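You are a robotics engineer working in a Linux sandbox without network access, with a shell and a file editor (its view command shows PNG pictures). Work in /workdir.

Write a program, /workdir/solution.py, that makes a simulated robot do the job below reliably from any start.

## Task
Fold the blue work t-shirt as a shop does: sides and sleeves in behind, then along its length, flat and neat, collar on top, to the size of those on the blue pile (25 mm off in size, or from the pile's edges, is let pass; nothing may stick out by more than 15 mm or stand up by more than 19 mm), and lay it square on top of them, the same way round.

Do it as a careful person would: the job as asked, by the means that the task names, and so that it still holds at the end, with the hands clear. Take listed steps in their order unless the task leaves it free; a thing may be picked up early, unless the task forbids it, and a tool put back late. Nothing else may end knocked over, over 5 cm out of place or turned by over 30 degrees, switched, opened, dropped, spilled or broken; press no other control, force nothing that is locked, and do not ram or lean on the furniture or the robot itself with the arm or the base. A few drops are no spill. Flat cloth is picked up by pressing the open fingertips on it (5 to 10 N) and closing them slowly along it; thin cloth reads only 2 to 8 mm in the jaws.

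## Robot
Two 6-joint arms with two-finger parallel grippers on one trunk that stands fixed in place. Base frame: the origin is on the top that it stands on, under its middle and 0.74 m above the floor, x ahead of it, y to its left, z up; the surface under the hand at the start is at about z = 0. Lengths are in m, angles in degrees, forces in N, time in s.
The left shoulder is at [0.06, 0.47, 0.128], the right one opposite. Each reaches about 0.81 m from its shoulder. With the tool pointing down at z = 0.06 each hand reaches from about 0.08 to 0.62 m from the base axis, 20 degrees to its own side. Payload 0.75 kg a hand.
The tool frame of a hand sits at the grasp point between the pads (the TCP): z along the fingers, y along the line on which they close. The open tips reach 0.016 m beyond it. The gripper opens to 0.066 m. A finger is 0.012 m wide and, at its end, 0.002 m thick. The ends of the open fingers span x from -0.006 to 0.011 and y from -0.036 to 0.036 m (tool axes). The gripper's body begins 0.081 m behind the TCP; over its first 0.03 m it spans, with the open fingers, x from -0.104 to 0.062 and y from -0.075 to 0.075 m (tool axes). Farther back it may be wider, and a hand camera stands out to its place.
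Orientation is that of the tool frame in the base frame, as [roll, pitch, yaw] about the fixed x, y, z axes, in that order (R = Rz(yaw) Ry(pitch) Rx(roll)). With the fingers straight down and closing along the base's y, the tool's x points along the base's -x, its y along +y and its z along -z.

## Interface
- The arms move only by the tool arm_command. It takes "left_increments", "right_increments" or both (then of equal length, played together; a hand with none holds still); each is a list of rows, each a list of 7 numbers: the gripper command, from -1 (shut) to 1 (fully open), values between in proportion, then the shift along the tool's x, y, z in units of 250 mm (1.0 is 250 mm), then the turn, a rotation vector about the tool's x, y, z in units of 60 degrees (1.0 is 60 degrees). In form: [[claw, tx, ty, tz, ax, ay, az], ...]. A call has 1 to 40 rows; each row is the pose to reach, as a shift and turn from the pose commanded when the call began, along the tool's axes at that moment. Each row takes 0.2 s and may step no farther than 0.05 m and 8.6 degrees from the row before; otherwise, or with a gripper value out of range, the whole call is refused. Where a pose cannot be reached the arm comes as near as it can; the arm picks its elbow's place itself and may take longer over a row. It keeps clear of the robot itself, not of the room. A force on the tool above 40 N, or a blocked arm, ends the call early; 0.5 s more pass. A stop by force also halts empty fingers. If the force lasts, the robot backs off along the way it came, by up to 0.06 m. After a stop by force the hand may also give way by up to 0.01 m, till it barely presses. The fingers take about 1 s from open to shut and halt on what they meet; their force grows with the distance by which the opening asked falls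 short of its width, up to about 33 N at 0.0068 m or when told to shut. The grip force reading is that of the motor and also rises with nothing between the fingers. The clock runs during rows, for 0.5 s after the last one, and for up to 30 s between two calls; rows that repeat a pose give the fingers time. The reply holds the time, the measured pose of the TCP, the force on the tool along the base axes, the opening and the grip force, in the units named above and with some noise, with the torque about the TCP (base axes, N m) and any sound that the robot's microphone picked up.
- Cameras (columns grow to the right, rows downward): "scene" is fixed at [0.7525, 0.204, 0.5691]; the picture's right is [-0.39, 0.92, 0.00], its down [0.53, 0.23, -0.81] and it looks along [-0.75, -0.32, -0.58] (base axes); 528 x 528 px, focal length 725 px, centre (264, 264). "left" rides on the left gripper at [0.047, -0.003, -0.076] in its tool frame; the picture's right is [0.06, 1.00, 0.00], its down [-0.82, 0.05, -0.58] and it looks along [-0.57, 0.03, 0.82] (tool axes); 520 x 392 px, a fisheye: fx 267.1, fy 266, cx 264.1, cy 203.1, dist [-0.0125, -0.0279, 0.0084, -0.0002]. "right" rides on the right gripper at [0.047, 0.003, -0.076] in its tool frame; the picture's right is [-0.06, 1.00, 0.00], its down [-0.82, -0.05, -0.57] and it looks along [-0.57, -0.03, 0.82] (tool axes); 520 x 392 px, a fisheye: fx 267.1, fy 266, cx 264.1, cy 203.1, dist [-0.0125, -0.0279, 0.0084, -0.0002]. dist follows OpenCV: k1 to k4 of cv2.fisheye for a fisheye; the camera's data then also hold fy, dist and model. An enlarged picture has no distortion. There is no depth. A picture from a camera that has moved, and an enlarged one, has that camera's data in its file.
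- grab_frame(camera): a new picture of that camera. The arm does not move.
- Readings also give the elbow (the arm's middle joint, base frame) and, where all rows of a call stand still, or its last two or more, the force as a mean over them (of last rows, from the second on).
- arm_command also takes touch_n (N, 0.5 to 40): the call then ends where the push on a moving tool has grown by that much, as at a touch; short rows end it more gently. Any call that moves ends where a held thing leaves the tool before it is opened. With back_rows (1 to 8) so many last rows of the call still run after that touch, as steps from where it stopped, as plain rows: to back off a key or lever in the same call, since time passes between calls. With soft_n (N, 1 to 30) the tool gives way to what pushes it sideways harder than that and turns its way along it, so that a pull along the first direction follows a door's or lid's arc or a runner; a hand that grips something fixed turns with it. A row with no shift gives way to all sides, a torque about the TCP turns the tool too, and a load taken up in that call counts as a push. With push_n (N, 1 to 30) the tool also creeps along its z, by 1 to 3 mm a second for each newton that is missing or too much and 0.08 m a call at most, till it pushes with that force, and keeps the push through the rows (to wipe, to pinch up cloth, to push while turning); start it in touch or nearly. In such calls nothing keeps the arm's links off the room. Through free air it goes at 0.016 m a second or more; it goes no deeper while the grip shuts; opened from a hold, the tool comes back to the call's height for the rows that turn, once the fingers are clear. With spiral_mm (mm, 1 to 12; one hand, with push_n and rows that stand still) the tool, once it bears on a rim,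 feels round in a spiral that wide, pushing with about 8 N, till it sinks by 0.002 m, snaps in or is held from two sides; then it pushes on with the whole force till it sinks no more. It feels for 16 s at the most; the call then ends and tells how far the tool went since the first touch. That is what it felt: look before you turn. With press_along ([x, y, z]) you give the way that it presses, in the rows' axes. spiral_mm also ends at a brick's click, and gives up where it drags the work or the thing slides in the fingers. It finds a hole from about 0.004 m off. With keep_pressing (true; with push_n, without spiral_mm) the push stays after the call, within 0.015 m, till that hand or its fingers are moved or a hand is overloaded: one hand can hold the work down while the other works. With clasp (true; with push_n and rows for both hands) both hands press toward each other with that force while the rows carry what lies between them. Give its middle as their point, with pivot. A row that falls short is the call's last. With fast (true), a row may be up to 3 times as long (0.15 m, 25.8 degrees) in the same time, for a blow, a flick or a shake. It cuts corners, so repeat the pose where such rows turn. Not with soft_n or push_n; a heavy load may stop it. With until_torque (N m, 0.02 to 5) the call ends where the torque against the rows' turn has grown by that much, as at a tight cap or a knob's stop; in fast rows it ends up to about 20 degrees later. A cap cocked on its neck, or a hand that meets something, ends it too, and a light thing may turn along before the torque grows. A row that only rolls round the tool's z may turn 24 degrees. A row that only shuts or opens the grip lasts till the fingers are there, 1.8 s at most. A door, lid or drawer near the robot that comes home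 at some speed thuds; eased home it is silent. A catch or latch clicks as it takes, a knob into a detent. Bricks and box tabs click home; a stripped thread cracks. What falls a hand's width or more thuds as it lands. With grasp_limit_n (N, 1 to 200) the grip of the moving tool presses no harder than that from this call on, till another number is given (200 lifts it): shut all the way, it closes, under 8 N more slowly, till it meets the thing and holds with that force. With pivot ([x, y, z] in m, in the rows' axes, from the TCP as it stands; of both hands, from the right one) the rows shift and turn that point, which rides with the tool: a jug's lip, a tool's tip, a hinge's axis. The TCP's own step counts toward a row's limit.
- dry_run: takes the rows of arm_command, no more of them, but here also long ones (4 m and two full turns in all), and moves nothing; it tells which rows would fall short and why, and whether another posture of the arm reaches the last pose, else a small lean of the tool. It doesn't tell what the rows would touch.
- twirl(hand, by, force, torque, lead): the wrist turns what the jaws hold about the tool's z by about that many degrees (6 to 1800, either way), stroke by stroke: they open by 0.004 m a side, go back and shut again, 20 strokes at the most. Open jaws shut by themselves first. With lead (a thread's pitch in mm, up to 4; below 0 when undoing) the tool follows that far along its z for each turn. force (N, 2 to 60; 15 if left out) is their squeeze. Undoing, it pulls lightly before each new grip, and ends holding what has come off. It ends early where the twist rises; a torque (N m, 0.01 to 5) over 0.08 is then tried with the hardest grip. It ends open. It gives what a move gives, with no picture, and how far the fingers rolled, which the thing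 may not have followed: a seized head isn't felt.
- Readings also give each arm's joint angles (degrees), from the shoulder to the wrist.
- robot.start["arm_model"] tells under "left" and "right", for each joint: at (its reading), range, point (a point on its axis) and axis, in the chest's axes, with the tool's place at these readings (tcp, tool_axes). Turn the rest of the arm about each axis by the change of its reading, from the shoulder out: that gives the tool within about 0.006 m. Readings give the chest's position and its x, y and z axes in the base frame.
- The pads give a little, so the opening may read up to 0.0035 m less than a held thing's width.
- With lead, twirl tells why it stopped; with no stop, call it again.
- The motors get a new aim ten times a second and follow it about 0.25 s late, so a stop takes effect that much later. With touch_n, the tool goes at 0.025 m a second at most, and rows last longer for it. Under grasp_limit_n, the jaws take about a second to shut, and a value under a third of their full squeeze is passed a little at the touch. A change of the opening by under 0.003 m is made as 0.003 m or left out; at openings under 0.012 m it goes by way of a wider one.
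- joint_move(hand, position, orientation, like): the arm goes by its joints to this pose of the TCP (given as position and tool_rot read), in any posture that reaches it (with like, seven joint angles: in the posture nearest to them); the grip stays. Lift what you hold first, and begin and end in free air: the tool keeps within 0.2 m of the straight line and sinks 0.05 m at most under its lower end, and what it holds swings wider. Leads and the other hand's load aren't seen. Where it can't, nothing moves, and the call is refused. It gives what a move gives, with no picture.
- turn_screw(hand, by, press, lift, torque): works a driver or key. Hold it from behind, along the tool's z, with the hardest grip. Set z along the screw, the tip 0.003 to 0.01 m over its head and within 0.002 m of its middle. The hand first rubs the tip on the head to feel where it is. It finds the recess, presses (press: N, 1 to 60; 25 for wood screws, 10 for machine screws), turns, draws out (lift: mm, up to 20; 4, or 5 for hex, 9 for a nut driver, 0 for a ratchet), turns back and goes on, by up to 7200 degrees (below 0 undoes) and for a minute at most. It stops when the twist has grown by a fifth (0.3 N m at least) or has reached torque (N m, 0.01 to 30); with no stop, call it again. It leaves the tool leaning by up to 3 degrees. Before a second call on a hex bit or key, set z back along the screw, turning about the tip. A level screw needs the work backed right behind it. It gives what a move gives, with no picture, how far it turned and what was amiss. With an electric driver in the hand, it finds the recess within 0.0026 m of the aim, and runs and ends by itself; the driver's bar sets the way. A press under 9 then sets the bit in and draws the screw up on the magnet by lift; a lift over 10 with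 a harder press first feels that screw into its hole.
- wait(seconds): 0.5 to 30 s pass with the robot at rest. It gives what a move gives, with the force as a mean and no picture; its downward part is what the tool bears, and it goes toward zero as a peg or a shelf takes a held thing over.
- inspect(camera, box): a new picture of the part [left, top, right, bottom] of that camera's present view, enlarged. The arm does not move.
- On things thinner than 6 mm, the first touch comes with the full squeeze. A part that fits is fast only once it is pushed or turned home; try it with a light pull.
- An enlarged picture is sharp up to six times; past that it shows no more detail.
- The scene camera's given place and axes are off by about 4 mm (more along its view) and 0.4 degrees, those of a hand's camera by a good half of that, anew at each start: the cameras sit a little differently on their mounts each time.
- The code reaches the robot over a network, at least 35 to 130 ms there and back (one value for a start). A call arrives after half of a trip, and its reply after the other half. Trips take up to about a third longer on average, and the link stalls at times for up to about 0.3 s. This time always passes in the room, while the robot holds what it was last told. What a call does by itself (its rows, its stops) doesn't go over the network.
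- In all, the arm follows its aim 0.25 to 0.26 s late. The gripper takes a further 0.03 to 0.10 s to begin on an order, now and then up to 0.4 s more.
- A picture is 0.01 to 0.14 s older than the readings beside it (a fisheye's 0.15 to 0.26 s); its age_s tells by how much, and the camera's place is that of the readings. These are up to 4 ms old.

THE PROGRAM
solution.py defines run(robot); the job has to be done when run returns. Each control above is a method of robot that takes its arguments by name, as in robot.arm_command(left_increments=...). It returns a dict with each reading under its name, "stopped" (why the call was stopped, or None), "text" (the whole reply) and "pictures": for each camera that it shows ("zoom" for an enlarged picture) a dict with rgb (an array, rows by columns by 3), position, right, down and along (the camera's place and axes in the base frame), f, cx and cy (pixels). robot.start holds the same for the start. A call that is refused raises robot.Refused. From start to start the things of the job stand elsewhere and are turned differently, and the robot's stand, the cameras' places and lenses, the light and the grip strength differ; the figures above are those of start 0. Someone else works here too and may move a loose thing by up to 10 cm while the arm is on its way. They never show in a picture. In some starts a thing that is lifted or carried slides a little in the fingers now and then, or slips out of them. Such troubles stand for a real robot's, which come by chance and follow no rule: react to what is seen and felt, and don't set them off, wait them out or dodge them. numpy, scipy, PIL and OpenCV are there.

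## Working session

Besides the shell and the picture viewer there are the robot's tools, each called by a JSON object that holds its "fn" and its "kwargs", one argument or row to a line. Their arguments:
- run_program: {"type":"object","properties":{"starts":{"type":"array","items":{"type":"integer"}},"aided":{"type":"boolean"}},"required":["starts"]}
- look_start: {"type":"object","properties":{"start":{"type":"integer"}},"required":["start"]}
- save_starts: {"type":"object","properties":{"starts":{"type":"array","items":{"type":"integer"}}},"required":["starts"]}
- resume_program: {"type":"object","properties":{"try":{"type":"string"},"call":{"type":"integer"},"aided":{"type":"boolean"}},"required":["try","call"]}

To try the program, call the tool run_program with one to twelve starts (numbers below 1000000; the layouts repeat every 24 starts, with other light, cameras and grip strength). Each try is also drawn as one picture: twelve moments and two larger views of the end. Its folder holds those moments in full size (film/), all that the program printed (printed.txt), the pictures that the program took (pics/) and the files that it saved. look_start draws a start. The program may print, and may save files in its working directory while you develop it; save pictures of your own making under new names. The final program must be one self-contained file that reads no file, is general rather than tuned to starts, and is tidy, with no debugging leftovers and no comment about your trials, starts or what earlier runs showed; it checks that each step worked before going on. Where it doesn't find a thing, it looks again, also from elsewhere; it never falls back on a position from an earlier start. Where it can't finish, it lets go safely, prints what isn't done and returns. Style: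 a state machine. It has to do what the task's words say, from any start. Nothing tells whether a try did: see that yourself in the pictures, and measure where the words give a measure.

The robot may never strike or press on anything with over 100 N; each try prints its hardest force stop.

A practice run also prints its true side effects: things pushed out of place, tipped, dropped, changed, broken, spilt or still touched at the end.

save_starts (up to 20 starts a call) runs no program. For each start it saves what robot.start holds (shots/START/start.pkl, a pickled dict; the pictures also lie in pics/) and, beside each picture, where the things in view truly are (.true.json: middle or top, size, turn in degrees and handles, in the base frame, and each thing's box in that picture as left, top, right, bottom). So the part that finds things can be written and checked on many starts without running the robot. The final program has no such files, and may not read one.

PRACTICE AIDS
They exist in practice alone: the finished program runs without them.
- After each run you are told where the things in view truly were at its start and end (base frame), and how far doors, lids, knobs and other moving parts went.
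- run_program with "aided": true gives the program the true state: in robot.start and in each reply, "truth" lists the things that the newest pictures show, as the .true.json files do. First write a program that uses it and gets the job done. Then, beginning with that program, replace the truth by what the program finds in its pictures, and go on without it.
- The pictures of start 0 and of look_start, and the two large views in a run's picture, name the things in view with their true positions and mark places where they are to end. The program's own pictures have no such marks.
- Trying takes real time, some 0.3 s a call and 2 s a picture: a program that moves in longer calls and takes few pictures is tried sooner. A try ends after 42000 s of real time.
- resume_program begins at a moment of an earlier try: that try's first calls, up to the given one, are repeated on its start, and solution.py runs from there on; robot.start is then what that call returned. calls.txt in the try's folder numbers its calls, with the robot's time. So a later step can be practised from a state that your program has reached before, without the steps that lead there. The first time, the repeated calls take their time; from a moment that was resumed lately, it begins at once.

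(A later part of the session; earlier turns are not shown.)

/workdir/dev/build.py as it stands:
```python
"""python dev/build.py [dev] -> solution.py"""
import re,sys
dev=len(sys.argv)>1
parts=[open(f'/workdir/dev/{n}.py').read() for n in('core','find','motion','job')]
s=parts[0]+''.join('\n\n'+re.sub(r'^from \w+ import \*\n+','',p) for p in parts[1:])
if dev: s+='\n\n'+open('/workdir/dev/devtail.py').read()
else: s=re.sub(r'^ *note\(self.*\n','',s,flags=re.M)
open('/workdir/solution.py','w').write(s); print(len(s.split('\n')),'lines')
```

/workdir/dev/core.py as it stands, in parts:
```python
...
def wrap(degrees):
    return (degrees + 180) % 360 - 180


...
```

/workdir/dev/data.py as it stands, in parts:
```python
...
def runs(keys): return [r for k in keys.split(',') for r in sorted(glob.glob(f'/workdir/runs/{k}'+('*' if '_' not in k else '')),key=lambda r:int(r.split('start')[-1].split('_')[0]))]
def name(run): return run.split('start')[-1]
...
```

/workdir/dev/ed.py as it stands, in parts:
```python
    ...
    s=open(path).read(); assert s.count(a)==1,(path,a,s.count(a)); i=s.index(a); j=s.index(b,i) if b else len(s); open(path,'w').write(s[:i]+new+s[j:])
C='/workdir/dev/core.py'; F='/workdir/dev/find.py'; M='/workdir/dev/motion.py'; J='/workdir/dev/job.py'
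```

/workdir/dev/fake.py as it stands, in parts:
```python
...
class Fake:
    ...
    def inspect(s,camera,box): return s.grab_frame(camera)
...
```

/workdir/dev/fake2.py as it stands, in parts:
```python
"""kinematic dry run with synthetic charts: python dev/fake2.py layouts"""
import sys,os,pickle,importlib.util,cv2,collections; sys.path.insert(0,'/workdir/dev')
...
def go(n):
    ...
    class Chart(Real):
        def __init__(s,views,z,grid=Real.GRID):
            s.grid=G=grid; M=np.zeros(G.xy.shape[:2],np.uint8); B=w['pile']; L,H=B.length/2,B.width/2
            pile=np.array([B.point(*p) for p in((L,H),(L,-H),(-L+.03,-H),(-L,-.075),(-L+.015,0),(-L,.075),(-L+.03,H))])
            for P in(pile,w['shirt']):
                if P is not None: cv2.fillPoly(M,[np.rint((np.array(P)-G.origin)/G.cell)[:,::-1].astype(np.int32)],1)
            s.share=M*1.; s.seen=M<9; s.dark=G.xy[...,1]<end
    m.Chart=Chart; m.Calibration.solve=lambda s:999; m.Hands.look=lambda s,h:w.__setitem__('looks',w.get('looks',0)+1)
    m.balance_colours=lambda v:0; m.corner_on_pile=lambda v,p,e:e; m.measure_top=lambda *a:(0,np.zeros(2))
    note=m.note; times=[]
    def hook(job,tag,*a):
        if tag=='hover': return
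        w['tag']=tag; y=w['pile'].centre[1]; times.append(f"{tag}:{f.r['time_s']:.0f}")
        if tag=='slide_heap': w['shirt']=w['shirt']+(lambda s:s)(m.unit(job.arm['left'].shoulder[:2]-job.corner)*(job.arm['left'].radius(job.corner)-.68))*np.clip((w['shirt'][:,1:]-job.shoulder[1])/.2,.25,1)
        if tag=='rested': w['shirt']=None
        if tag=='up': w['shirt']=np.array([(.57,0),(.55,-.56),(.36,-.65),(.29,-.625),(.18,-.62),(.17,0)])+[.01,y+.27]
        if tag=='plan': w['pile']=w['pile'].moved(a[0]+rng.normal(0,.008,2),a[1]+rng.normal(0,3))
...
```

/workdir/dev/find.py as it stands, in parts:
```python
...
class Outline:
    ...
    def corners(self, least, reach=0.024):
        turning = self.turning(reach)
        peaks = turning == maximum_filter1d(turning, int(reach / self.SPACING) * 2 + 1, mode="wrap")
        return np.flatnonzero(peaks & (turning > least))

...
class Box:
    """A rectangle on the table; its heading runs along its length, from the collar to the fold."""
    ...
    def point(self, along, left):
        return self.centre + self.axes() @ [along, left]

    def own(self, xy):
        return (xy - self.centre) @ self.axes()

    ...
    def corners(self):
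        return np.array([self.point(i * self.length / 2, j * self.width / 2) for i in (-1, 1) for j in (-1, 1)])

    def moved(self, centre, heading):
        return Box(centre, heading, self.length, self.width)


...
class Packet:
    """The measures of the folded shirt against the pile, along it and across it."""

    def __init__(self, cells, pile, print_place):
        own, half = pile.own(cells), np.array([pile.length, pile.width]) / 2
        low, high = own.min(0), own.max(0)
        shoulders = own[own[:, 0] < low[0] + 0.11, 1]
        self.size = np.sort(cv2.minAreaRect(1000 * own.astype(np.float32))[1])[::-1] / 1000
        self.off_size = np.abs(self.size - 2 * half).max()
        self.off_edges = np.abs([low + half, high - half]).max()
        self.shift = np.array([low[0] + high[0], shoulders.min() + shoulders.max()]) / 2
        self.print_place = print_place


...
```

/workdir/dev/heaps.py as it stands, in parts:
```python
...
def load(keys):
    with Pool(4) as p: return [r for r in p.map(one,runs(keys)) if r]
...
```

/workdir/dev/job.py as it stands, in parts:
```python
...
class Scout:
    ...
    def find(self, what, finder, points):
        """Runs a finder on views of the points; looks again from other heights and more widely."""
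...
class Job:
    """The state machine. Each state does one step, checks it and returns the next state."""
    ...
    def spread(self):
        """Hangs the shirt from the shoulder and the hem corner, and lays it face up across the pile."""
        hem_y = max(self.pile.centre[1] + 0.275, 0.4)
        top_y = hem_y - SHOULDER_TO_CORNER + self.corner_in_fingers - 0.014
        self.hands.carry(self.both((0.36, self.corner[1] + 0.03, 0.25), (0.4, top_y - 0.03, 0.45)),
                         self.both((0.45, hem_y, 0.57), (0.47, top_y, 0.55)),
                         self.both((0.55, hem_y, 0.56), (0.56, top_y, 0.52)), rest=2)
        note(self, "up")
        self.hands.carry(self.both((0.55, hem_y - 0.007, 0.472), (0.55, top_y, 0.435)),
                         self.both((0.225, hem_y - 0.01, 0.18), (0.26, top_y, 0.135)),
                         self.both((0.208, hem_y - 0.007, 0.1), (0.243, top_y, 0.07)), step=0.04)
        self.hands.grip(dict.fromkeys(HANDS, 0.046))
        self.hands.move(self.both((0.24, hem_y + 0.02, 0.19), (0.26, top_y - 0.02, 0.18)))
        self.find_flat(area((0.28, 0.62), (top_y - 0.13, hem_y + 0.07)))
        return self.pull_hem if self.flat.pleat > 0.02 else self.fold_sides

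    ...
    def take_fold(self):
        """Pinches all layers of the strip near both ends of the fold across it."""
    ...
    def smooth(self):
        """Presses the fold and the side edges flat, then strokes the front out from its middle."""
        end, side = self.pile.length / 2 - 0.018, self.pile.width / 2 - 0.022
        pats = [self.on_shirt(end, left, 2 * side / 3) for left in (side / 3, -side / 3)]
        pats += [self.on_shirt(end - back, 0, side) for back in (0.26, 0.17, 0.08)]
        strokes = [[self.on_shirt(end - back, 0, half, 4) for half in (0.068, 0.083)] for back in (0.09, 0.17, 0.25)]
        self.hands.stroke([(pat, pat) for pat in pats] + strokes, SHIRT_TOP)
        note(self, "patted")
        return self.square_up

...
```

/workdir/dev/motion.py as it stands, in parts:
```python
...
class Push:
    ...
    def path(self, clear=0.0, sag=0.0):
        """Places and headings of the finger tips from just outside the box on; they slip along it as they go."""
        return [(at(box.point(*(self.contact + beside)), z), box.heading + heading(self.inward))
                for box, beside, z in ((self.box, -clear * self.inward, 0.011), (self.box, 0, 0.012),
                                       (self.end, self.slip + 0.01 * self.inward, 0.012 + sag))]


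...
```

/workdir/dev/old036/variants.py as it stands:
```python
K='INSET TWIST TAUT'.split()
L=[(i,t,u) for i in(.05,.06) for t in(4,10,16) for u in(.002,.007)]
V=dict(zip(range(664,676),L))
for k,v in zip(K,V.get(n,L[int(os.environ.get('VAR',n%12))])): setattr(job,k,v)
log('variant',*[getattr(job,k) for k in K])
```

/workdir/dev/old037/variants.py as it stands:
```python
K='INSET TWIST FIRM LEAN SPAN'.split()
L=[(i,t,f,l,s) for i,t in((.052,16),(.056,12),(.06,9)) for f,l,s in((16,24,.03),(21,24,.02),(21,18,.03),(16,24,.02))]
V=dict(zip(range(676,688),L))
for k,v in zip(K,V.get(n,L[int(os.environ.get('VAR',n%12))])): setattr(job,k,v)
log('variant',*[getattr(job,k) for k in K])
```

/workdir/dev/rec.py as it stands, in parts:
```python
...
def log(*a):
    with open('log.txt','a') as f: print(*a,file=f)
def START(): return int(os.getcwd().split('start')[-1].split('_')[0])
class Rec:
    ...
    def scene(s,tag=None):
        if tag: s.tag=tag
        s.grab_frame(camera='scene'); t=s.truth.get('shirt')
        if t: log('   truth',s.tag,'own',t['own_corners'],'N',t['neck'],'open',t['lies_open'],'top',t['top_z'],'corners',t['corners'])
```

```bash
cd /workdir; sed -n 118,180p dev/job.py; ls; ls runs 2>/dev/null | tail -60 | tr '\n' ' '; cat dev/data.py; cat dev/xres.py
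```

```text
        state, visits = self.survey, {}
        try:
            while state is not None:
                self.retries = visits[state] = visits.get(state, -1) + 1
                if self.retries > 3:
                    raise Failed(f"the step '{state.__name__}' did not work")
                note(self, state.__name__)
                state = state()
        except (Failed, self.hands.robot.Refused) as failure:
            print("Stopped:", failure)
            self.hands.let_go()
        self.hands.park(*HANDS)
        print("Not done: " + "; ".join(self.undone) if self.undone else "Done.")

    # States

    def survey(self):
        views = []
        for higher in (0.0, 0.03):
            views += self.scout.survey(higher)
            balance_colours(views)
            if Calibration(list(self.arm.values()), views).solve() >= 80:
                break
        self.home = self.pile = discover_pile(Chart(views, ON_PILE))
        self.print_place = self.pile and place_of_print(views, self.pile, PILE_HEIGHT)
        if self.print_place is None:
            return self.survey
        chart = Chart(views, ON_TABLE)
        table_end = right_end_of_table(chart)
        self.scout.y_range = table_end + 0.12, max(self.pile.centre[1] + 0.05, 0.45)
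        if not self.read_heap(chart):
            self.scout.find("the shirt", lambda views: self.read_heap(Chart(views, ON_TABLE)),
                            area((0.15, 0.62), (table_end, self.pile.centre[1])))
        note(self, "pile", vars(self.pile), table_end)
        self.undone.append("putting the pile back in its place")
        return self.advance_pile

    def advance_pile(self):
        """Pushes a pile that stands close to the robot ahead, from its collar end."""
        if self.pile.centre[0] < self.WORK_X[0] - 0.016 and self.retries < 2:
            endways = Box(self.pile.centre, self.pile.heading - 90, self.pile.width, self.pile.length)
            end = self.hands.push(endways, endways.moved((self.WORK_X[0], self.pile.centre[1]), -90), 0.035)
            self.pile = self.pile.moved(end.centre, end.heading + 90)
            note(self, "plan", self.pile.centre, self.pile.heading)
            self.find_pile()
            return self.advance_pile
        return self.slide_heap if self.arm[LEFT].radius(self.corner) > 0.73 else self.pick_up

    def slide_heap(self):
        """The right hand slides the heap's broad end to where the left one can reach its corner."""
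        way = unit(self.arm[LEFT].shoulder[:2] - self.corner)
        shift = way * (self.arm[LEFT].radius(self.corner) - 0.68)
        start = self.corner + 0.05 * unit(way + self.heap.inward(self.corner))
        self.hands.make_way(RIGHT, [start, start + shift])
        self.hands.slide(RIGHT, start, start + shift, 0.04)
        self.find_ends(self.shoulder + shift / 4, self.corner + shift)
        return self.slide_heap if self.arm[LEFT].radius(self.corner) > 0.74 else self.pick_up

    def pick_up(self):
        """Takes the shirt by a shoulder and the hem corner below it, and rests that corner on the pile."""
        inward = self.heap.inward(self.shoulder)
        shoulder = self.shoulder + 0.012 * inward
        up_the_side = unit(self.heap.inward(self.corner) + 0.3 * unit(self.shoulder - self.corner))
dev
pics
runs
shots
solution.py
start0
viz
036_start667 036_start668 036_start669 036_start670 036_start671 036_start672 036_start673 036_start674 036_start675 037_start676 037_start677 037_start678 037_start679 037_start680 037_start681 037_start682 037_start683 037_start684 037_start685 037_start686 037_start687 038_start688 038_start689 038_start690 038_start691 038_start692 038_start693 038_start694 038_start695 038_start696 038_start697 038_start698 038_start699 039_start700 039_start701 039_start702 039_start703 039_start704 039_start705 039_start706 039_start707 039_start708 039_start709 039_start710 039_start711 040_start712 040_start713 040_start714 040_start715 040_start716 040_start717 040_start719 040_start720 040_start722 040_start724 040_start725 040_start727 041_start712 042_start712 043_start712 import sys,glob,pickle,time,os; sys.path.insert(0,'/workdir/dev')
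from find import *
import cam
from sheet import sheet
np.set_printoptions(precision=3,suppress=True,linewidth=200)
ST=pickle.load(open('/workdir/shots/218/start.pkl','rb'))
def runs(keys): return [r for k in keys.split(',') for r in sorted(glob.glob(f'/workdir/runs/{k}'+('*' if '_' not in k else '')),key=lambda r:int(r.split('start')[-1].split('_')[0]))]
def name(run): return run.split('start')[-1]
def pics(run,tags=None,cams=HANDS):
    fs=[f for f in sorted(glob.glob(run+'/p*.pkl')) if f[:-4].split('_')[-1] in cams and (tags is None or os.path.basename(f).split('_')[1] in tags.split(','))]
    return [pickle.load(open(f,'rb')) for f in fs]
def arms_of(run):
    arms={h:Arm(h,ST) for h in HANDS}
    cal=pickle.load(open(run+'/cal.pk','rb')) if os.path.exists(run+'/cal.pk') else pickle.load(open(sorted(glob.glob(run+'/p*.pkl'))[-1],'rb'))['cal']
    for h,(o,m) in cal.items(): arms[h].offsets,arms[h].mount=o,m
    f=run+'/cast.pk'
    if not os.path.exists(f):
        balance_colours([View(arms[p['cam']],p,p['read']) for p in pics(run,'survey')]); pickle.dump({h:a.cast for h,a in arms.items()},open(f,'wb'))
    for h,c in pickle.load(open(f,'rb')).items(): arms[h].cast=c
    return arms
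def views(run,tags=None):
    arms=arms_of(run); P=pics(run,tags); T={}
    for p in P:
        for t in p.get('truth') or []: T['shirt' if 'neck' in t else ('top' if t['centre'][2]>.02 else 'low') if 'folded' in t['name'] else t['name']]=t
    return [View(arms[p['cam']],p,p['read']) for p in P],T
def fuse(V,G,z):
    s=0;w=1e-9
    for v in V:
        a,m=v.from_above(G,z); p=v.pose()[0]; d=np.sqrt(((G.xy-p[:2])**2).sum(-1)+(p[2]-z)**2); k=(m*((p[2]-z)/d**3)**2)[...,None]
        s=s+a*k; w=w+k
    return (s/w).astype(np.uint8)
# resume harness (dev only); appended to a final build
import sys,os,glob; sys.path.insert(0,'/workdir/dev')
from rec import *
def setup(robot,src):
    ST=pickle.load(open('/workdir/shots/218/start.pkl','rb')); r=Rec(robot); first=r.wait(seconds=.5); r.start={**ST,**first}
    job=Job(r); r.hands=job.hands
    for h,(o,m) in pickle.load(open(f'/workdir/runs/{src}/cal.pk','rb')).items(): job.arm[h].offsets,job.arm[h].mount=o,m
    cast=pickle.load(open(f'/workdir/runs/{src}/cast.pk','rb')); pickle.dump(cast,open('cast.pk','wb'))
    for h,c in cast.items(): job.arm[h].cast=c
    r.tag='x'; r.scene(); [job.hands.look(h) for h in HANDS]
    t=r.truth['top']; job.pile=Box(t['centre'][:2],t['yaw']-90,.35,.278); job.pile=job.pile.moved(job.pile.point(.003,0),job.pile.heading)
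    return job,r
def report(job,r,tag,look=True):
    r.tag=tag; r.grab_frame(camera='scene')
    if look:
        job.hands.move(job.pair(job.pile.centre,.18,90,.25)); job.scout.scan(around(job.pile.corners(),.04),.29)
    t,s=r.truth['top'],r.truth['shirt']; B=Box(t['centre'][:2],t['yaw']-90,.372,.286); f=lambda p:'(%d,%d)'%tuple(B.own(np.array(p[:2]))*1e3)
    print(tag,'slab',t['centre'],t['yaw'],'low',r.truth.get('low',{}).get('centre'),'N',f(s['neck']),'M',f(s['centre']),'own',*map(f,s['own_corners']),'quad',*map(f,s['corners']),'top',s['top_z'])
def spots(job,along,left,right,twist=0):
    poses=job.pair(job.pile.point(along,(left+right)/2),(left-right)/2,job.pile.heading+90,.1,twist)
    return {hand:(tip[:2],axes) for hand,(tip,axes) in poses.items()}
```

```bash
cd /workdir; cat > /tmp/pb.py <<'E'
import sys,re,ast; sys.path.insert(0,'/workdir/dev')
from data import *
R=[]
for run in runs('036,037,038'):
    L=open(run+'/log.txt').read()
    m=re.search(r'## strip (\{.*?\}) (\{.*?\})',L); 
    if not m: continue
    P=ast.literal_eval(m.group(2))
    s=re.search(r'## take_fold.*?slabs \(\[(.*?)\], ([-\d.]+)\)',L,re.S)
    if not s: print(name(run),'no slab'); continue
    c=np.array([float(x) for x in s.group(1).split(',')])[:2]; yaw=float(s.group(2))-90
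    B=Box(P['centre'],P['heading'],P['length'],P['width'])
    o=B.own(c); r=[P['length'],P['width'],o[0]+.186-P['length']/2,o[0]-.186+P['length']/2,o[1],wrap(yaw-P['heading'])/1000]
    R.append(r); print(name(run),(np.array(r)*1000).round())
print((np.mean(R,0)*1000).round(1),(np.std(R,0)*1000).round(1))
E
python /tmp/pb.py; grep -n "top\b\|folded" shots/218/pics/*scene*.true.json | head; python - <<'E'
import json,glob
f=sorted(glob.glob('/workdir/shots/218/pics/*scene*.true.json'))[0]
print(json.dumps(json.load(open(f)))[:3000])
E
```

```text
664 [349. 279.   8. -15.  -7.   3.]
665 [347. 276.  11. -14.  -5.   3.]
666 [349. 277.  12. -11.  -1.   1.]
667 [350. 279.   8. -14.  -8.   1.]
668 [354. 279.   2. -16.  -6.   3.]
669 [361. 287.   1. -10.  -4.   3.]
670 [352. 280.  13.  -7.  -4.   1.]
671 [350. 278.   6. -16.  -2.   1.]
673 [353. 277.   9. -10.  -4.   2.]
674 [347. 272.   7. -18.  -8.   3.]
675 [349. 274.   6. -17.  -0.   1.]
676 [356. 284.   9.  -7.  -5.   0.]
677 [358. 288.  -0. -14.  -6.   1.]
678 [345. 275.   6. -21.  -2.  -1.]
679 [345. 275.  10. -17.   7.  -0.]
680 [349. 278.   8. -15.   3.   0.]
681 [354. 280.  11.  -7.  -3.  -0.]
682 [350. 278.   2. -20.   3.   1.]
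683 [347. 276.  16.  -9.   3.   1.]
684 [356. 283.   6. -10.  -1.   0.]
685 [346. 275.  11. -15.  -7.   1.]
686 [347. 275.   4. -21.   6.  -0.]
687 [346. 279.  12. -14.  -1.   1.]
688 [353. 280.   7. -12.  -4.   0.]
689 [348. 277.  13. -11.   1.   1.]
690 [347. 275.  13. -12.   3.   0.]
691 [350. 279.  10. -12.  -4.   0.]
692 [353. 278.   3. -16.  -2.   2.]
693 [358. 284.   4. -10.   5.   1.]
694 [357. 285.  13.  -2.  -0.   1.]
695 [347. 276.   5. -20.   3.   0.]
696 [350. 276.  11. -11.   2.  -1.]
697 [355. 276.   9.  -8.  -1.  -0.]
698 [350. 275.   4. -18.  -5.   1.]
699 [347. 277.   7. -18.  -0.   2.]
[350.7 278.3   7.9 -13.4  -1.5   0.9] [4.1 3.7 3.9 4.5 4.  1. ]
1:{"time_s": 0.0, "things": [{"name": "blue work t-shirt", "centre": [0.35, -0.206, 0.021], "corners": [[0.525, -0.424, 0.001], [0.51, 0.032, 0.012], [0.322, -0.038, 0.001], [0.297, -0.388, 0.025]], "top_z": 0.081, "own_corners": [[0.51, 0.032, 0.012], [0.488, -0.131, 0.002], [0.335, -0.394, 0.008], [0.347, -0.131, 0.035]], "lies_open": 0.23, "neck": [0.371, -0.405, 0.002], "box": [127, 300, 331, 436]}, {"name": "folded blue work t-shirt", "centre": [0.347, 0.246, 0.029], "size": [0.286, 0.372, 0.02], "yaw": 102.0, "tilt": 0, "foot_top_z": [0.02, 0.039], "box": [309, 249, 460, 365]}, {"name": "folded blue work t-shirt", "centre": [0.334, 0.234, 0.009], "size": [0.286, 0.372, 0.02], "yaw": 100.0, "tilt": 0, "foot_top_z": [-0.004, 0.022], "box": [307, 271, 454, 368]}]}
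{"time_s": 0.0, "things": [{"name": "blue work t-shirt", "centre": [0.35, -0.206, 0.021], "corners": [[0.525, -0.424, 0.001], [0.51, 0.032, 0.012], [0.322, -0.038, 0.001], [0.297, -0.388, 0.025]], "top_z": 0.081, "own_corners": [[0.51, 0.032, 0.012], [0.488, -0.131, 0.002], [0.335, -0.394, 0.008], [0.347, -0.131, 0.035]], "lies_open": 0.23, "neck": [0.371, -0.405, 0.002], "box": [127, 300, 331, 436]}, {"name": "folded blue work t-shirt", "centre": [0.347, 0.246, 0.029], "size": [0.286, 0.372, 0.02], "yaw": 102.0, "tilt": 0, "foot_top_z": [0.02, 0.039], "box": [309, 249, 460, 365]}, {"name": "folded blue work t-shirt", "centre": [0.334, 0.234, 0.009], "size": [0.286, 0.372, 0.02], "yaw": 100.0, "tilt": 0, "foot_top_z": [-0.004, 0.022], "box": [307, 271, 454, 368]}]}
```

```bash
cd /workdir; cat dev/ed.py; python - <<'E'
import sys; sys.path.insert(0,'/workdir/dev')
s=open('dev/find.py').read()
s=s.replace('''    """The measures of the folded shirt against the pile, along it and across it."""

    def __init__(self, cells, pile, print_place):
        own, half = pile.own(cells), np.array([pile.length, pile.width]) / 2
''','''    """The measures of the folded shirt against the pile, along it and across it."""

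    RIM = np.array([0.0105, 0.004])  # by this the pile's collars and rounded edges reach beyond its fitted box

    def __init__(self, cells, pile, print_place):
        own, half = pile.own(cells), np.array([pile.length, pile.width]) / 2 + self.RIM
''')
open('dev/find.py','w').write(s)
s=open('dev/fake2.py').read()
s=s.replace("m.measure_top=lambda *a:(0,np.zeros(2))","m.place_of_print=lambda *a:np.zeros(2); m.find_packet=lambda v,p:m.Packet(p.moved(p.point(*rng.normal(0,.012,2)),p.heading).corners(),p,np.zeros(2))")
open('dev/fake2.py','w').write(s)
E
cat dev/variants.py; python dev/build.py dev && N=8 python dev/fake2.py 0 4 7 23 8 11 14 17
```

```text
def sub(path,a,b):
    s=open(path).read(); assert s.count(a)==1,(path,a,s.count(a)); open(path,'w').write(s.replace(a,b))
def between(path,a,b,new):
    s=open(path).read(); assert s.count(a)==1,(path,a,s.count(a)); i=s.index(a); j=s.index(b,i) if b else len(s); open(path,'w').write(s[:i]+new+s[j:])
C='/workdir/dev/core.py'; F='/workdir/dev/find.py'; M='/workdir/dev/motion.py'; J='/workdir/dev/job.py'
log('variant none')
1529 lines
The shirt measures 350 x 281 mm; its edges lie up to 22 mm and its print 0 mm from those of the pile.
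Done.
== 0 time 229.0 calls 100 looks 52 pushes 3
The shirt measures 358 x 285 mm; its edges lie up to 18 mm and its print 0 mm from those of the pile.
Done.
== 4 time 221.2 calls 94 looks 50 pushes 5
The shirt measures 347 x 278 mm; its edges lie up to 16 mm and its print 0 mm from those of the pile.
Done.
== 7 time 219.6 calls 97 looks 49 pushes 3
The shirt measures 346 x 278 mm; its edges lie up to 14 mm and its print 0 mm from those of the pile.
Done.
== 23 time 235.8 calls 104 looks 54 pushes 3
The shirt measures 349 x 282 mm; its edges lie up to 21 mm and its print 0 mm from those of the pile.
Done.
== 8 time 221.4 calls 99 looks 51 pushes 3
The shirt measures 348 x 280 mm; its edges lie up to 17 mm and its print 0 mm from those of the pile.
Done.
== 11 time 179.6 calls 78 looks 42 pushes 2
The shirt measures 346 x 278 mm; its edges lie up to 42 mm and its print 0 mm from those of the pile.
Not done: getting the shirt square on the pile
== 14 time 230.8 calls 104 looks 53 pushes 3
The shirt measures 349 x 278 mm; its edges lie up to 21 mm and its print 0 mm from those of the pile.
Done.
== 17 time 232.0 calls 101 looks 54 pushes 2
```

```bash
cd /workdir; cat dev/rec.py; cat dev/res.py; cat dev/table.py
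```

```text
"""dev-only recorder around the robot: logs calls, saves pictures with truth"""
import pickle,time,numpy as np,os
np.set_printoptions(precision=3,suppress=True,linewidth=200)
def log(*a):
    with open('log.txt','a') as f: print(*a,file=f)
def START(): return int(os.getcwd().split('start')[-1].split('_')[0])
class Rec:
    def __init__(s,robot):
        s._r=robot; s.start=robot.start; s.Refused=robot.Refused; s.n=0; s.k=0; s.t0=time.time(); s.last=robot.start; s.truth={}; s.tag=''; s.hist=[]; s.hands=None
        s._note(robot.start)
    def _note(s,r):
        for t in r.get('truth') or []:
            s.truth['shirt' if 'neck' in t else ('top' if t['centre'][2]>.02 else 'low') if 'folded' in t['name'] else t['name']]=t
    def __getattr__(s,name):
        def call(**k):
            r=getattr(s._r,name)(**k); s.n+=1; s._note(r)
            if 'left_position' in r: s.last=r
            rd={k_:v for k_,v in s.last.items() if k_ not in('pictures','truth','arm_model')}
            if name=='arm_command':
                s.hist.append((s.n,s.tag,rd)); pickle.dump(s.hist,open('hist.pkl','wb'))
                log(f"[{s.n} t={r['time_s']} real={time.time()-s.t0:.0f}] {s.tag}",*[f"{h[0].upper()}{np.array(r[h+'_position'])} F{np.round(r[h+'_wrist_force']).astype(int)} w{r[h+'_gripper_width']:.4f}" for h in('left','right') if h+'_increments' in k],r['stopped'] or '')
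                extra=[l for l in r['text'].split('\n') if 'reach' in l or not l.startswith(('time_s','left','right','chest')) and l.strip()]
                if extra: log('     text:',' | '.join(extra)[:300])
            if name in('grab_frame','inspect'):
                p=dict(next(iter(r['pictures'].values()))); p.update(cam=k['camera'],read=rd,truth=r.get('truth'),n=s.n)
                if s.hands is not None: p['cal']={h:(a.offsets,a.mount) for h,a in s.hands.arm.items()}
                s.k+=1; pickle.dump(p,open(f"p{s.k:03d}_{s.tag}_{k['camera']}.pkl",'wb'))
            return r
        return call
    def scene(s,tag=None):
        if tag: s.tag=tag
        s.grab_frame(camera='scene'); t=s.truth.get('shirt')
        if t: log('   truth',s.tag,'own',t['own_corners'],'N',t['neck'],'open',t['lies_open'],'top',t['top_z'],'corners',t['corners'])
"""python dev/res.py runs : key numbers"""
import sys,re; sys.path.insert(0,'/workdir/dev')
from data import *
def truth_at(run,tag):
    T={}
    for p in pics(run,tag,('scene',)+HANDS):
        for t in p.get('truth') or []: T['shirt' if 'neck' in t else ('top' if t['centre'][2]>.02 else 'low') if 'folded' in t['name'] else t['name']]=t
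    return T
def result(run,tags='patted,sweep'):
    V,T=views(run,tags)
    if not V or 'top' not in T: return ''
    B=Box(T['top']['centre'][:2],T['top']['yaw']-90,.372,.286); s=T['shirt']
    o=largest_cloth(Chart(V,.05)); P=B.own(o.cells); out=''
    for a in(-.11,-.05,.03,.13):
        k=abs(P[:,0]-a)<.004; out+=' %d|%d'%(P[k,1].min()*1e3,P[k,1].max()*1e3) if k.any() else ' -'
    f=lambda p:'(%d,%d)'%tuple(B.own(np.array(p[:2]))*1e3)
    return f"sides{out} len {P[:,0].min()*1e3:.0f}|{P[:,0].max()*1e3:.0f} N{f(s['neck'])} own {''.join(map(f,s['own_corners']))} quad {''.join(map(f,s['corners']))} top {s['top_z']}"
if __name__=='__main__':
  for run in runs(sys.argv[1]):
    L=open(run+'/log.txt').read(); print('==',name(run),*re.findall('variant (.*)',L),open(run+'/printed.txt').read().strip()[:80])
    w=[''.join(f'{h}{float(x)*1e3:.1f}' for h,x in re.findall(r'([LR])\[.*?\] F\[.*?\] w([\d.]+)',l) if float(x)<.012) for l in re.findall(r'\] (?:strip|lifted|ridge|regrip|layonpile|hang3) (.*)',L)]
    print('   pinch',*[x for x in w if x],'| strip',*re.findall(r"## strip .*?'width': ([\d.]+)",L),'| laid top',*re.findall(r'truth laid .* top ([\d.]+)',L))
    m=re.search(r'truth takefold own (.*) N (.*) open .* corners (.*)',L)
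    if m: print('   strip own',*['(%d,%d)'%(p[0]*1e3,p[1]*1e3) for p in eval(m[1])+[eval(m[2])]],'quad',*['(%d,%d)'%(p[0]*1e3,p[1]*1e3) for p in eval(m[3])])
    print('  ',result(run))
import sys,re; sys.path.insert(0,'/workdir/dev')
from data import *
def cuts(P,S):
    return np.array([(-P[k,1].min(),P[k,1].max()) if k.any() else (np.nan,np.nan) for a in S for k in [abs(P[:,0]-a)<.004]])*1e3
def row(run):
    f=run+'/row.pk'
    if os.path.exists(f): return pickle.load(open(f,'rb'))
    L=open(run+'/log.txt').read(); V,T=views(run,'patted,sweep')
    if not V or 'top' not in T: return None
    H=pickle.load(open(run+'/hist.pkl','rb')); arms=arms_of(run); r={'n':int(name(run))}
    def pose(q,h):
        a=arms[h]; p,A=a.corrected(a.joints(q),np.array(q[h+'_position']),Rotation.from_euler('xyz',q[h+'_tool_rot'],degrees=True).as_matrix()); return p+tip_offset(A),A
    B=Box(T['top']['centre'][:2],T['top']['yaw']-90,.372,.286); s=T['shirt']; P=B.own(largest_cloth(Chart(V,.05)).cells); N=B.own(np.array(s['neck'][:2]))*1e3
    r.update(R=-P[:,1].min()*1e3,L=P[:,1].max()*1e3,C=-P[:,0].min()*1e3,F=P[:,0].max()*1e3,top=s['top_z']*1e3,Nx=N[0],Ny=N[1],yaw=B.heading); r['W']=r['R']+r['L']
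    oc=B.own(np.array(s['own_corners'])[:,:2])*1e3; r['hem']=(454+oc[1,1]-oc[0,1])/2
    V,T=views(run,'turn'); s=T['shirt']; o=largest_cloth(Chart(V,.006)); N=np.array(s['neck'][:2]); P=np.c_[o.cells[:,1]-N[1],N[0]-o.cells[:,0]]; a=cuts(P,(.04,.08,.3))
    r.update(far=a[:2,0].mean(),near=a[:2,1].mean(),sw=a[:2].sum()/2,mw=float(re.search(r"## strip .*?'width': ([\d.]+)",L)[1])*1e3,regrip=int(' regrip' in L or ' ridge' in L))
    oc=np.array(s['own_corners'])*1e3; r['shem']=(454+oc[0,0]-oc[1,0])/2
    p=[q for n,t,q in H if t=='strip' and q['left_gripper_width']<.012][0]; g=[q for n,t,q in H if t=='layonpile'][-1]
    for tag,q in(('p',p),('g',g)):
        (l,A),(rr,Bx)=pose(q,LEFT),pose(q,RIGHT); u=unit(rr-l); r[tag+'half']=norm(l-rr)*500; up=np.array([0,0,1.])-u*u[2]
        r[tag+'tl']=np.degrees(np.arcsin(A[:,2]@u)); r[tag+'tr']=np.degrees(np.arcsin(-Bx[:,2]@u)); r[tag+'dz']=(l-rr)[2]*1e3; r[tag+'wl']=q['left_gripper_width']*1e3; r[tag+'wr']=q['right_gripper_width']*1e3
        if tag=='p':
            k=abs(o.cells[:,1]-l[1]+.01)<.004; r['il']=(l[0]-o.cells[k,0].min())*1e3; r['ir']=(o.cells[k,0].max()-rr[0])*1e3; r['skew']=(l-rr)[1]*1e3; r['len']=((l+rr)[1]/2-N[1])*1e3
    r['twl']=r['gtl']-r['ptl']; r['twr']=r['gtr']-r['ptr']; r['taut']=r['ghalf']-r['phalf']
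    q=[q for n,t,q in H if t=='hang2'][-1]; r['zl']=pose(q,LEFT)[0][2]*1e3; r['zr']=pose(q,RIGHT)[0][2]*1e3; r['xr']=pose(q,RIGHT)[0][0]*1e3; r['span']=norm(pose(q,LEFT)[0]-pose(q,RIGHT)[0])*1e3; r['w2l']=q['left_gripper_width']*1e3; r['w2r']=q['right_gripper_width']*1e3
    r['pw']=float(re.search(r"## pile .*?'width': ([\d.]+)",L)[1])*1e3; r['pl']=float(re.search(r"## pile .*?'length': ([\d.]+)",L)[1])*1e3
    pickle.dump(r,open(f,'wb')); return r
def table(keys): return [r for r in map(row,runs(keys)) if r]
def show(T,K):
    K=K.split(); print(*['%5s'%k for k in K])
    for r in T: print(*['%5.*f'%(k[1:2]=='w' and k[0] in 'pg' and len(k)==3 or k[:2]=='w2',r[k]) for k in K])
    print(*['%5.0f'%np.nanmean([r[k] for r in T]) for k in K]); print(*['%5.1f'%np.nanstd([r[k] for r in T]) for k in K])
def fit(T,y,X):
    X=X.split(); A=np.array([[eval(k,{},r) for k in X] for r in T]); m=A.mean(0); A=np.c_[A-m,np.ones(len(A))]; b=np.array([eval(y,{},r) for r in T]); c=np.linalg.lstsq(A,b,rcond=None)[0]; s=np.sqrt(((A@c-b)**2).sum()/(len(b)-len(c))); e=s*np.sqrt(np.diag(np.linalg.inv(A.T@A)))
    print(y,'= %.1f'%c[-1],*['%+.2f(%.2f)*(%s-%.1f)'%x for x in zip(c,e,X,m)],'| s %.1f of %.1f'%(s,b.std()))
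```

```bash
cd /workdir; cp dev/devtail.py dev/devtail_old.py; cat > dev/devtail.py <<'E'
import sys; sys.path.insert(0,'/workdir/dev')
from rec import *
def zoom(r,p,size):
    c=r.start['pictures']['scene']; d=np.subtract(p,c['position']); k=c['f']/(d@c['along']); u,v=c['cx']+k*(d@c['right']),c['cy']+k*(d@c['down']); s=min(k*size,263)
    u,v=np.clip([u,v],s,527-s)
    try: r.inspect(camera='scene',box=[int(u-s),int(v-s),int(u+s),int(v+s)])
    except Exception as e: log('zoom',e)
def rel(r):
    if 'top' not in r.truth or 'shirt' not in r.truth: return
    t,s=r.truth['top'],r.truth['shirt']; B=Box(t['centre'][:2],t['yaw']-90,.372,.286); f=lambda p:'(%d,%d)'%tuple(B.own(np.array(p[:2]))*1e3)
    log('   REL',r.tag,'slab',t['centre'],t['yaw'],'low',r.truth.get('low',{}).get('centre'),r.truth.get('low',{}).get('yaw'),'N',f(s['neck']),'M',f(s['centre']),'own',*map(f,s['own_corners']),'quad',*map(f,s['corners']),'top',s['top_z'])
def note(job,tag,*a):
    hands=getattr(job,'hands',job); r=hands.robot; real='fake' not in os.getcwd()
    if tag=='hover': return
    r.tag=tag.replace('_','')+(str(job.retries) if tag in('square_up','packet') else '')
    if tag in('hang3',) and real: zoom(r,(.15,.13,.2),.26)
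    if tag in('packet',) and real: zoom(r,(.36,.13,.06),.25)
    if tag in('ridge','regrip'): return
    log('##',tag,*[{k:np.round(v,3).tolist() for k,v in x.items()} if isinstance(x,dict) else np.round(x,3) for x in a])
    if tag in('up','hang2','turn','hang3','laid','packet','end','fold_sides','take_fold','spread','pick_up') and real:
        r.scene()
        if tag in('laid','packet','end'): rel(r)
    pickle.dump(({k:v for k,v in vars(job).items() if k in('shoulder','corner','heap','flat') and type(v).__name__=='ndarray'},{k:vars(v) for k,v in vars(job).items() if type(v).__name__=='Box'},job.hands.aim,job.hands.claw,{h:(a.offsets,a.mount) for h,a in job.arm.items()},job.scout.y_range),open(f's{r.n:03d}_{tag}.pk','wb'))
def run(robot):
    robot=Rec(robot); job=Job(robot); robot.hands=job.hands; exec(open('/workdir/dev/variants.py').read(),dict(globals(),job=job,n=START())); job.run()
E
python dev/build.py dev && python dev/fake2.py 9 12 && mkdir -p dev/old044 && cp dev/{core,find,motion,job}.py dev/old044/; df -h /workdir | tail -1
```

```text
1509 lines
The shirt measures 356 x 283 mm; its edges lie up to 16 mm and its print 0 mm from those of the pile.
Done.
== 9 time 220.4 calls 96 looks 50 pushes 5
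The shirt measures 356 x 282 mm; its edges lie up to 11 mm and its print 0 mm from those of the pile.
Done.
== 12 time 238.0 calls 106 looks 54 pushes 4
/dev/vda        252G   16G   67G  19% /
```

{"fn": "run_program", "kwargs": {
  "starts": [728,729,730,731,732,733,734,735,736,737,738,739],
  "aided": true
}}

```text
start 728: the program ran to its end; ended at 287 s after 176 calls; force stops 0; side effects: none; picture: runs/044_start728/film.png
truly, at the start (base frame, m): blue work t-shirt middle [0.356, -0.064, 0.021], its own corners (two of the hem, then the upper outer ends) [[0.577, 0.119, 0.012], [0.51, -0.031, 0.002], [0.29, -0.241, 0.008], [0.374, 0.008, 0.035]], the middle of its top edge [0.321, -0.262, 0.002], 23% lying open; folded blue work t-shirt middle [0.407, 0.389, 0.029], turned 87.0 degrees; folded blue work t-shirt middle [0.391, 0.389, 0.009], turned 85.0 degrees
truly, at the end (base frame, m): blue work t-shirt middle [0.428, 0.409, 0.051], its own corners (two of the hem, then the upper outer ends) [[0.277, 0.344, 0.047], [0.291, 0.461, 0.044], [0.33, 0.427, 0.054], [0.333, 0.385, 0.048]], the middle of its top edge [0.253, 0.441, 0.041], 29% lying open; folded blue work t-shirt middle [0.415, 0.403, 0.029], turned 86.0 degrees; folded blue work t-shirt middle [0.398, 0.4, 0.009], turned 86.0 degrees
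The shirt measures 368 x 292 mm; its edges lie up to 6 mm and its print 11 mm from those of the pile.
Done.

start 729: the program ran to its end; ended at 269 s after 167 calls; force stops 0; side effects: none; picture: runs/044_start729/film.png
truly, at the start (base frame, m): blue work t-shirt middle [0.347, 0.067, 0.021], its own corners (two of the hem, then the upper outer ends) [[0.515, 0.299, 0.012], [0.488, 0.137, 0.002], [0.326, -0.121, 0.008], [0.347, 0.141, 0.035]], the middle of its top edge [0.361, -0.133, 0.002], 23% lying open; folded blue work t-shirt middle [0.376, 0.541, 0.029], turned 92.0 degrees; folded blue work t-shirt middle [0.36, 0.535, 0.009], turned 90.0 degrees
truly, at the end (base frame, m): blue work t-shirt middle [0.386, 0.548, 0.052], its own corners (two of the hem, then the upper outer ends) [[0.24, 0.491, 0.046], [0.236, 0.581, 0.045], [0.303, 0.522, 0.059], [0.303, 0.557, 0.062]], the middle of its top edge [0.214, 0.537, 0.041], 27% lying open; folded blue work t-shirt middle [0.366, 0.544, 0.029], turned 91.0 degrees; folded blue work t-shirt middle [0.352, 0.516, 0.009], turned 91.0 degrees
The shirt measures 380 x 297 mm; its edges lie up to 10 mm and its print 2 mm from those of the pile.
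Done.

start 730: the program ran to its end; ended at 269 s after 161 calls; force stops 0; side effects: none; picture: runs/044_start730/film.png
truly, at the start (base frame, m): blue work t-shirt middle [0.288, 0.009, 0.021], its own corners (two of the hem, then the upper outer ends) [[0.459, 0.239, 0.012], [0.43, 0.078, 0.002], [0.264, -0.178, 0.008], [0.289, 0.084, 0.035]], the middle of its top edge [0.3, -0.191, 0.002], 23% lying open; folded blue work t-shirt middle [0.379, 0.45, 0.029], turned 91.0 degrees; folded blue work t-shirt middle [0.362, 0.444, 0.009], turned 89.0 degrees
truly, at the end (base frame, m): blue work t-shirt middle [0.392, 0.451, 0.052], its own corners (two of the hem, then the upper outer ends) [[0.226, 0.369, 0.045], [0.254, 0.484, 0.05], [0.31, 0.441, 0.047], [0.313, 0.483, 0.054]], the middle of its top edge [0.221, 0.458, 0.041], 28% lying open; folded blue work t-shirt middle [0.375, 0.454, 0.029], turned 88.0 degrees; folded blue work t-shirt middle [0.358, 0.451, 0.009], turned 89.0 degrees
The shirt measures 372 x 288 mm; its edges lie up to 3 mm and its print 3 mm from those of the pile.
Done.

start 731: the program ran to its end; ended at 227 s after 140 calls; force stops 0; side effects: none; picture: runs/044_start731/film.png
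truly, at the start (base frame, m): blue work t-shirt middle [0.317, -0.177, 0.021], its own corners (two of the hem, then the upper outer ends) [[0.507, 0.038, 0.012], [0.463, -0.121, 0.002], [0.277, -0.361, 0.008], [0.323, -0.103, 0.035]], the middle of its top edge [0.311, -0.378, 0.002], 23% lying open; folded blue work t-shirt middle [0.368, 0.313, 0.029], turned 71.0 degrees; folded blue work t-shirt middle [0.354, 0.304, 0.009], turned 69.0 degrees
truly, at the end (base frame, m): blue work t-shirt middle [0.401, 0.317, 0.052], its own corners (two of the hem, then the upper outer ends) [[0.248, 0.277, 0.048], [0.263, 0.345, 0.053], [0.32, 0.325, 0.055], [0.308, 0.317, 0.045]], the middle of its top edge [0.225, 0.342, 0.041], 28% lying open; folded blue work t-shirt middle [0.388, 0.313, 0.029], turned 84.0 degrees; folded blue work t-shirt middle [0.365, 0.315, 0.009], turned 84.0 degrees
The shirt measures 368 x 295 mm; its edges lie up to 6 mm and its print 6 mm from those of the pile.
Done.

start 732: the program ran to its end; ended at 276 s after 159 calls; force stops 0; side effects: none; picture: runs/044_start732/film.png
truly, at the start (base frame, m): blue work t-shirt middle [0.326, 0.031, 0.021], its own corners (two of the hem, then the upper outer ends) [[0.489, 0.267, 0.012], [0.465, 0.104, 0.002], [0.309, -0.157, 0.008], [0.324, 0.105, 0.035]], the middle of its top edge [0.344, -0.169, 0.002], 23% lying open; folded blue work t-shirt middle [0.388, 0.527, 0.029], turned 87.0 degrees; folded blue work t-shirt middle [0.372, 0.528, 0.009], turned 84.0 degrees
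truly, at the end (base frame, m): blue work t-shirt middle [0.396, 0.532, 0.051], its own corners (two of the hem, then the upper outer ends) [[0.251, 0.471, 0.043], [0.261, 0.559, 0.047], [0.287, 0.559, 0.051], [0.309, 0.556, 0.057]], the middle of its top edge [0.216, 0.525, 0.041], 28% lying open; folded blue work t-shirt middle [0.383, 0.53, 0.029], turned 91.0 degrees; folded blue work t-shirt middle [0.368, 0.526, 0.009], turned 91.0 degrees
The shirt measures 373 x 298 mm; its edges lie up to 8 mm and its print 10 mm from those of the pile.
Done.

start 733: the program ran to its end; ended at 243 s after 147 calls; force stops 0; side effects: none; picture: runs/044_start733/film.png
truly, at the start (base frame, m): blue work t-shirt middle [0.313, -0.267, 0.021], its own corners (two of the hem, then the upper outer ends) [[0.459, -0.021, 0.012], [0.446, -0.184, 0.002], [0.309, -0.456, 0.008], [0.306, -0.193, 0.035]], the middle of its top edge [0.345, -0.465, 0.002], 23% lying open; folded blue work t-shirt middle [0.363, 0.326, 0.029], turned 80.0 degrees; folded blue work t-shirt middle [0.348, 0.324, 0.009], turned 77.0 degrees
truly, at the end (base frame, m): blue work t-shirt middle [0.386, 0.337, 0.051], its own corners (two of the hem, then the upper outer ends) [[0.23, 0.272, 0.046], [0.241, 0.369, 0.049], [0.296, 0.347, 0.045], [0.297, 0.336, 0.058]], the middle of its top edge [0.212, 0.32, 0.041], 28% lying open; folded blue work t-shirt middle [0.377, 0.336, 0.029], turned 93.0 degrees; folded blue work t-shirt middle [0.357, 0.328, 0.009], turned 93.0 degrees
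The shirt measures 365 x 290 mm; its edges lie up to 7 mm and its print 10 mm from those of the pile.
Done.

start 734: the program ran to its end; ended at 350 s after 224 calls; force stops 0; side effects: none; picture: runs/044_start734/film.png
truly, at the start (base frame, m): blue work t-shirt middle [0.347, -0.236, 0.021], its own corners (two of the hem, then the upper outer ends) [[0.593, -0.089, 0.012], [0.504, -0.227, 0.002], [0.254, -0.4, 0.008], [0.376, -0.168, 0.035]], the middle of its top edge [0.282, -0.426, 0.002], 23% lying open; folded blue work t-shirt middle [0.319, 0.23, 0.029], turned 85.0 degrees; folded blue work t-shirt middle [0.302, 0.233, 0.009], turned 82.0 degrees
truly, at the end (base frame, m): blue work t-shirt middle [0.307, 0.241, 0.05], its own corners (two of the hem, then the upper outer ends) [[0.187, 0.148, 0.044], [0.17, 0.264, 0.046], [0.238, 0.243, 0.044], [0.223, 0.249, 0.055]], the middle of its top edge [0.148, 0.232, 0.003], 27% lying open; folded blue work t-shirt middle [0.35, 0.241, 0.029], turned 96.0 degrees; folded blue work t-shirt middle [0.334, 0.234, 0.009], turned 96.0 degrees
The shirt measures 386 x 286 mm; its edges lie up to 16 mm and its print 44 mm from those of the pile.
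Not done: getting the shirt square on the pile

start 735: the program ran to its end; ended at 223 s after 137 calls; force stops 0; side effects: none; picture: runs/044_start735/film.png
truly, at the start (base frame, m): blue work t-shirt middle [0.314, -0.015, 0.021], its own corners (two of the hem, then the upper outer ends) [[0.516, 0.188, 0.012], [0.464, 0.032, 0.002], [0.264, -0.197, 0.008], [0.325, 0.058, 0.035]], the middle of its top edge [0.297, -0.215, 0.002], 23% lying open; folded blue work t-shirt middle [0.364, 0.386, 0.029], turned 90.0 degrees; folded blue work t-shirt middle [0.347, 0.382, 0.009], turned 88.0 degrees
truly, at the end (base frame, m): blue work t-shirt middle [0.386, 0.394, 0.05], its own corners (two of the hem, then the upper outer ends) [[0.227, 0.307, 0.045], [0.225, 0.433, 0.044], [0.312, 0.36, 0.047], [0.297, 0.414, 0.052]], the middle of its top edge [0.217, 0.41, 0.041], 28% lying open; folded blue work t-shirt middle [0.373, 0.394, 0.029], turned 90.0 degrees; folded blue work t-shirt middle [0.358, 0.39, 0.009], turned 91.0 degrees
The shirt measures 366 x 298 mm; its edges lie up to 6 mm and its print 9 mm from those of the pile.
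Done.

start 736: the program ran to its end; ended at 255 s after 146 calls; force stops 0; side effects: none; picture: runs/044_start736/film.png
truly, at the start (base frame, m): blue work t-shirt middle [0.35, -0.02, 0.021], its own corners (two of the hem, then the upper outer ends) [[0.584, 0.145, 0.012], [0.505, 0.001, 0.002], [0.269, -0.191, 0.008], [0.373, 0.051, 0.035]], the middle of its top edge [0.298, -0.214, 0.002], 23% lying open
truly, at the end (base frame, m): blue work t-shirt middle [0.38, 0.516, 0.052], its own corners (two of the hem, then the upper outer ends) [[0.245, 0.447, 0.046], [0.243, 0.522, 0.047], [0.289, 0.523, 0.06], [0.278, 0.499, 0.058]], the middle of its top edge [0.201, 0.513, 0.041], 28% lying open; folded blue work t-shirt middle [0.371, 0.508, 0.029], turned 94.0 degrees; folded blue work t-shirt middle [0.358, 0.468, 0.009], turned 94.0 degrees
The shirt measures 370 x 285 mm; its edges lie up to 4 mm and its print 13 mm from those of the pile.
Done.

start 737: the program ran to its end; ended at 229 s after 137 calls; force stops 0; side effects: none; picture: runs/044_start737/film.png
truly, at the start (base frame, m): blue work t-shirt middle [0.348, -0.252, 0.021], its own corners (two of the hem, then the upper outer ends) [[0.606, -0.127, 0.012], [0.505, -0.256, 0.002], [0.241, -0.407, 0.008], [0.383, -0.186, 0.035]], the middle of its top edge [0.266, -0.435, 0.002], 23% lying open; folded blue work t-shirt middle [0.363, 0.292, 0.029], turned 85.0 degrees; folded blue work t-shirt middle [0.346, 0.295, 0.009], turned 83.0 degrees
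truly, at the end (base frame, m): blue work t-shirt middle [0.387, 0.295, 0.051], its own corners (two of the hem, then the upper outer ends) [[0.224, 0.235, 0.044], [0.226, 0.326, 0.045], [0.307, 0.334, 0.055], [0.317, 0.256, 0.058]], the middle of its top edge [0.22, 0.284, 0.041], 27% lying open; folded blue work t-shirt middle [0.374, 0.29, 0.029], turned 92.0 degrees; folded blue work t-shirt middle [0.355, 0.287, 0.009], turned 92.0 degrees
The shirt measures 367 x 282 mm; its edges lie up to 5 mm and its print 5 mm from those of the pile.
Done.

start 738: the program ran to its end; ended at 280 s after 174 calls; force stops 0; side effects: none; picture: runs/044_start738/film.png
truly, at the start (base frame, m): blue work t-shirt middle [0.297, -0.106, 0.021], its own corners (two of the hem, then the upper outer ends) [[0.39, 0.165, 0.012], [0.411, 0.002, 0.002], [0.331, -0.292, 0.008], [0.275, -0.035, 0.035]], the middle of its top edge [0.368, -0.294, 0.002], 23% lying open; folded blue work t-shirt middle [0.386, 0.4, 0.029], turned 87.0 degrees; folded blue work t-shirt middle [0.37, 0.401, 0.009], turned 84.0 degrees
truly, at the end (base frame, m): blue work t-shirt middle [0.398, 0.411, 0.05], its own corners (two of the hem, then the upper outer ends) [[0.229, 0.351, 0.044], [0.242, 0.452, 0.047], [0.311, 0.425, 0.045], [0.321, 0.435, 0.059]], the middle of its top edge [0.228, 0.426, 0.041], 27% lying open; folded blue work t-shirt middle [0.383, 0.411, 0.029], turned 87.0 degrees; folded blue work t-shirt middle [0.367, 0.412, 0.009], turned 87.0 degrees
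The shirt measures 366 x 297 mm; its edges lie up to 12 mm and its print 9 mm from those of the pile.
Done.

start 739: the program ran to its end; ended at 252 s after 159 calls; force stops 0; side effects: none; picture: runs/044_start739/film.png
truly, at the start (base frame, m): blue work t-shirt middle [0.373, -0.006, 0.021], its own corners (two of the hem, then the upper outer ends) [[0.606, 0.161, 0.012], [0.529, 0.016, 0.002], [0.294, -0.178, 0.008], [0.396, 0.064, 0.035]], the middle of its top edge [0.324, -0.201, 0.002], 23% lying open; folded blue work t-shirt middle [0.362, 0.41, 0.029], turned 79.0 degrees; folded blue work t-shirt middle [0.346, 0.408, 0.009], turned 77.0 degrees
truly, at the end (base frame, m): blue work t-shirt middle [0.398, 0.423, 0.052], its own corners (two of the hem, then the upper outer ends) [[0.253, 0.374, 0.05], [0.251, 0.448, 0.051], [0.306, 0.433, 0.051], [0.315, 0.39, 0.052]], the middle of its top edge [0.221, 0.419, 0.041], 28% lying open; folded blue work t-shirt middle [0.386, 0.418, 0.029], turned 93.0 degrees; folded blue work t-shirt middle [0.368, 0.411, 0.009], turned 93.0 degrees
The shirt measures 365 x 293 mm; its edges lie up to 6 mm and its print 3 mm from those of the pile.
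Done.
```

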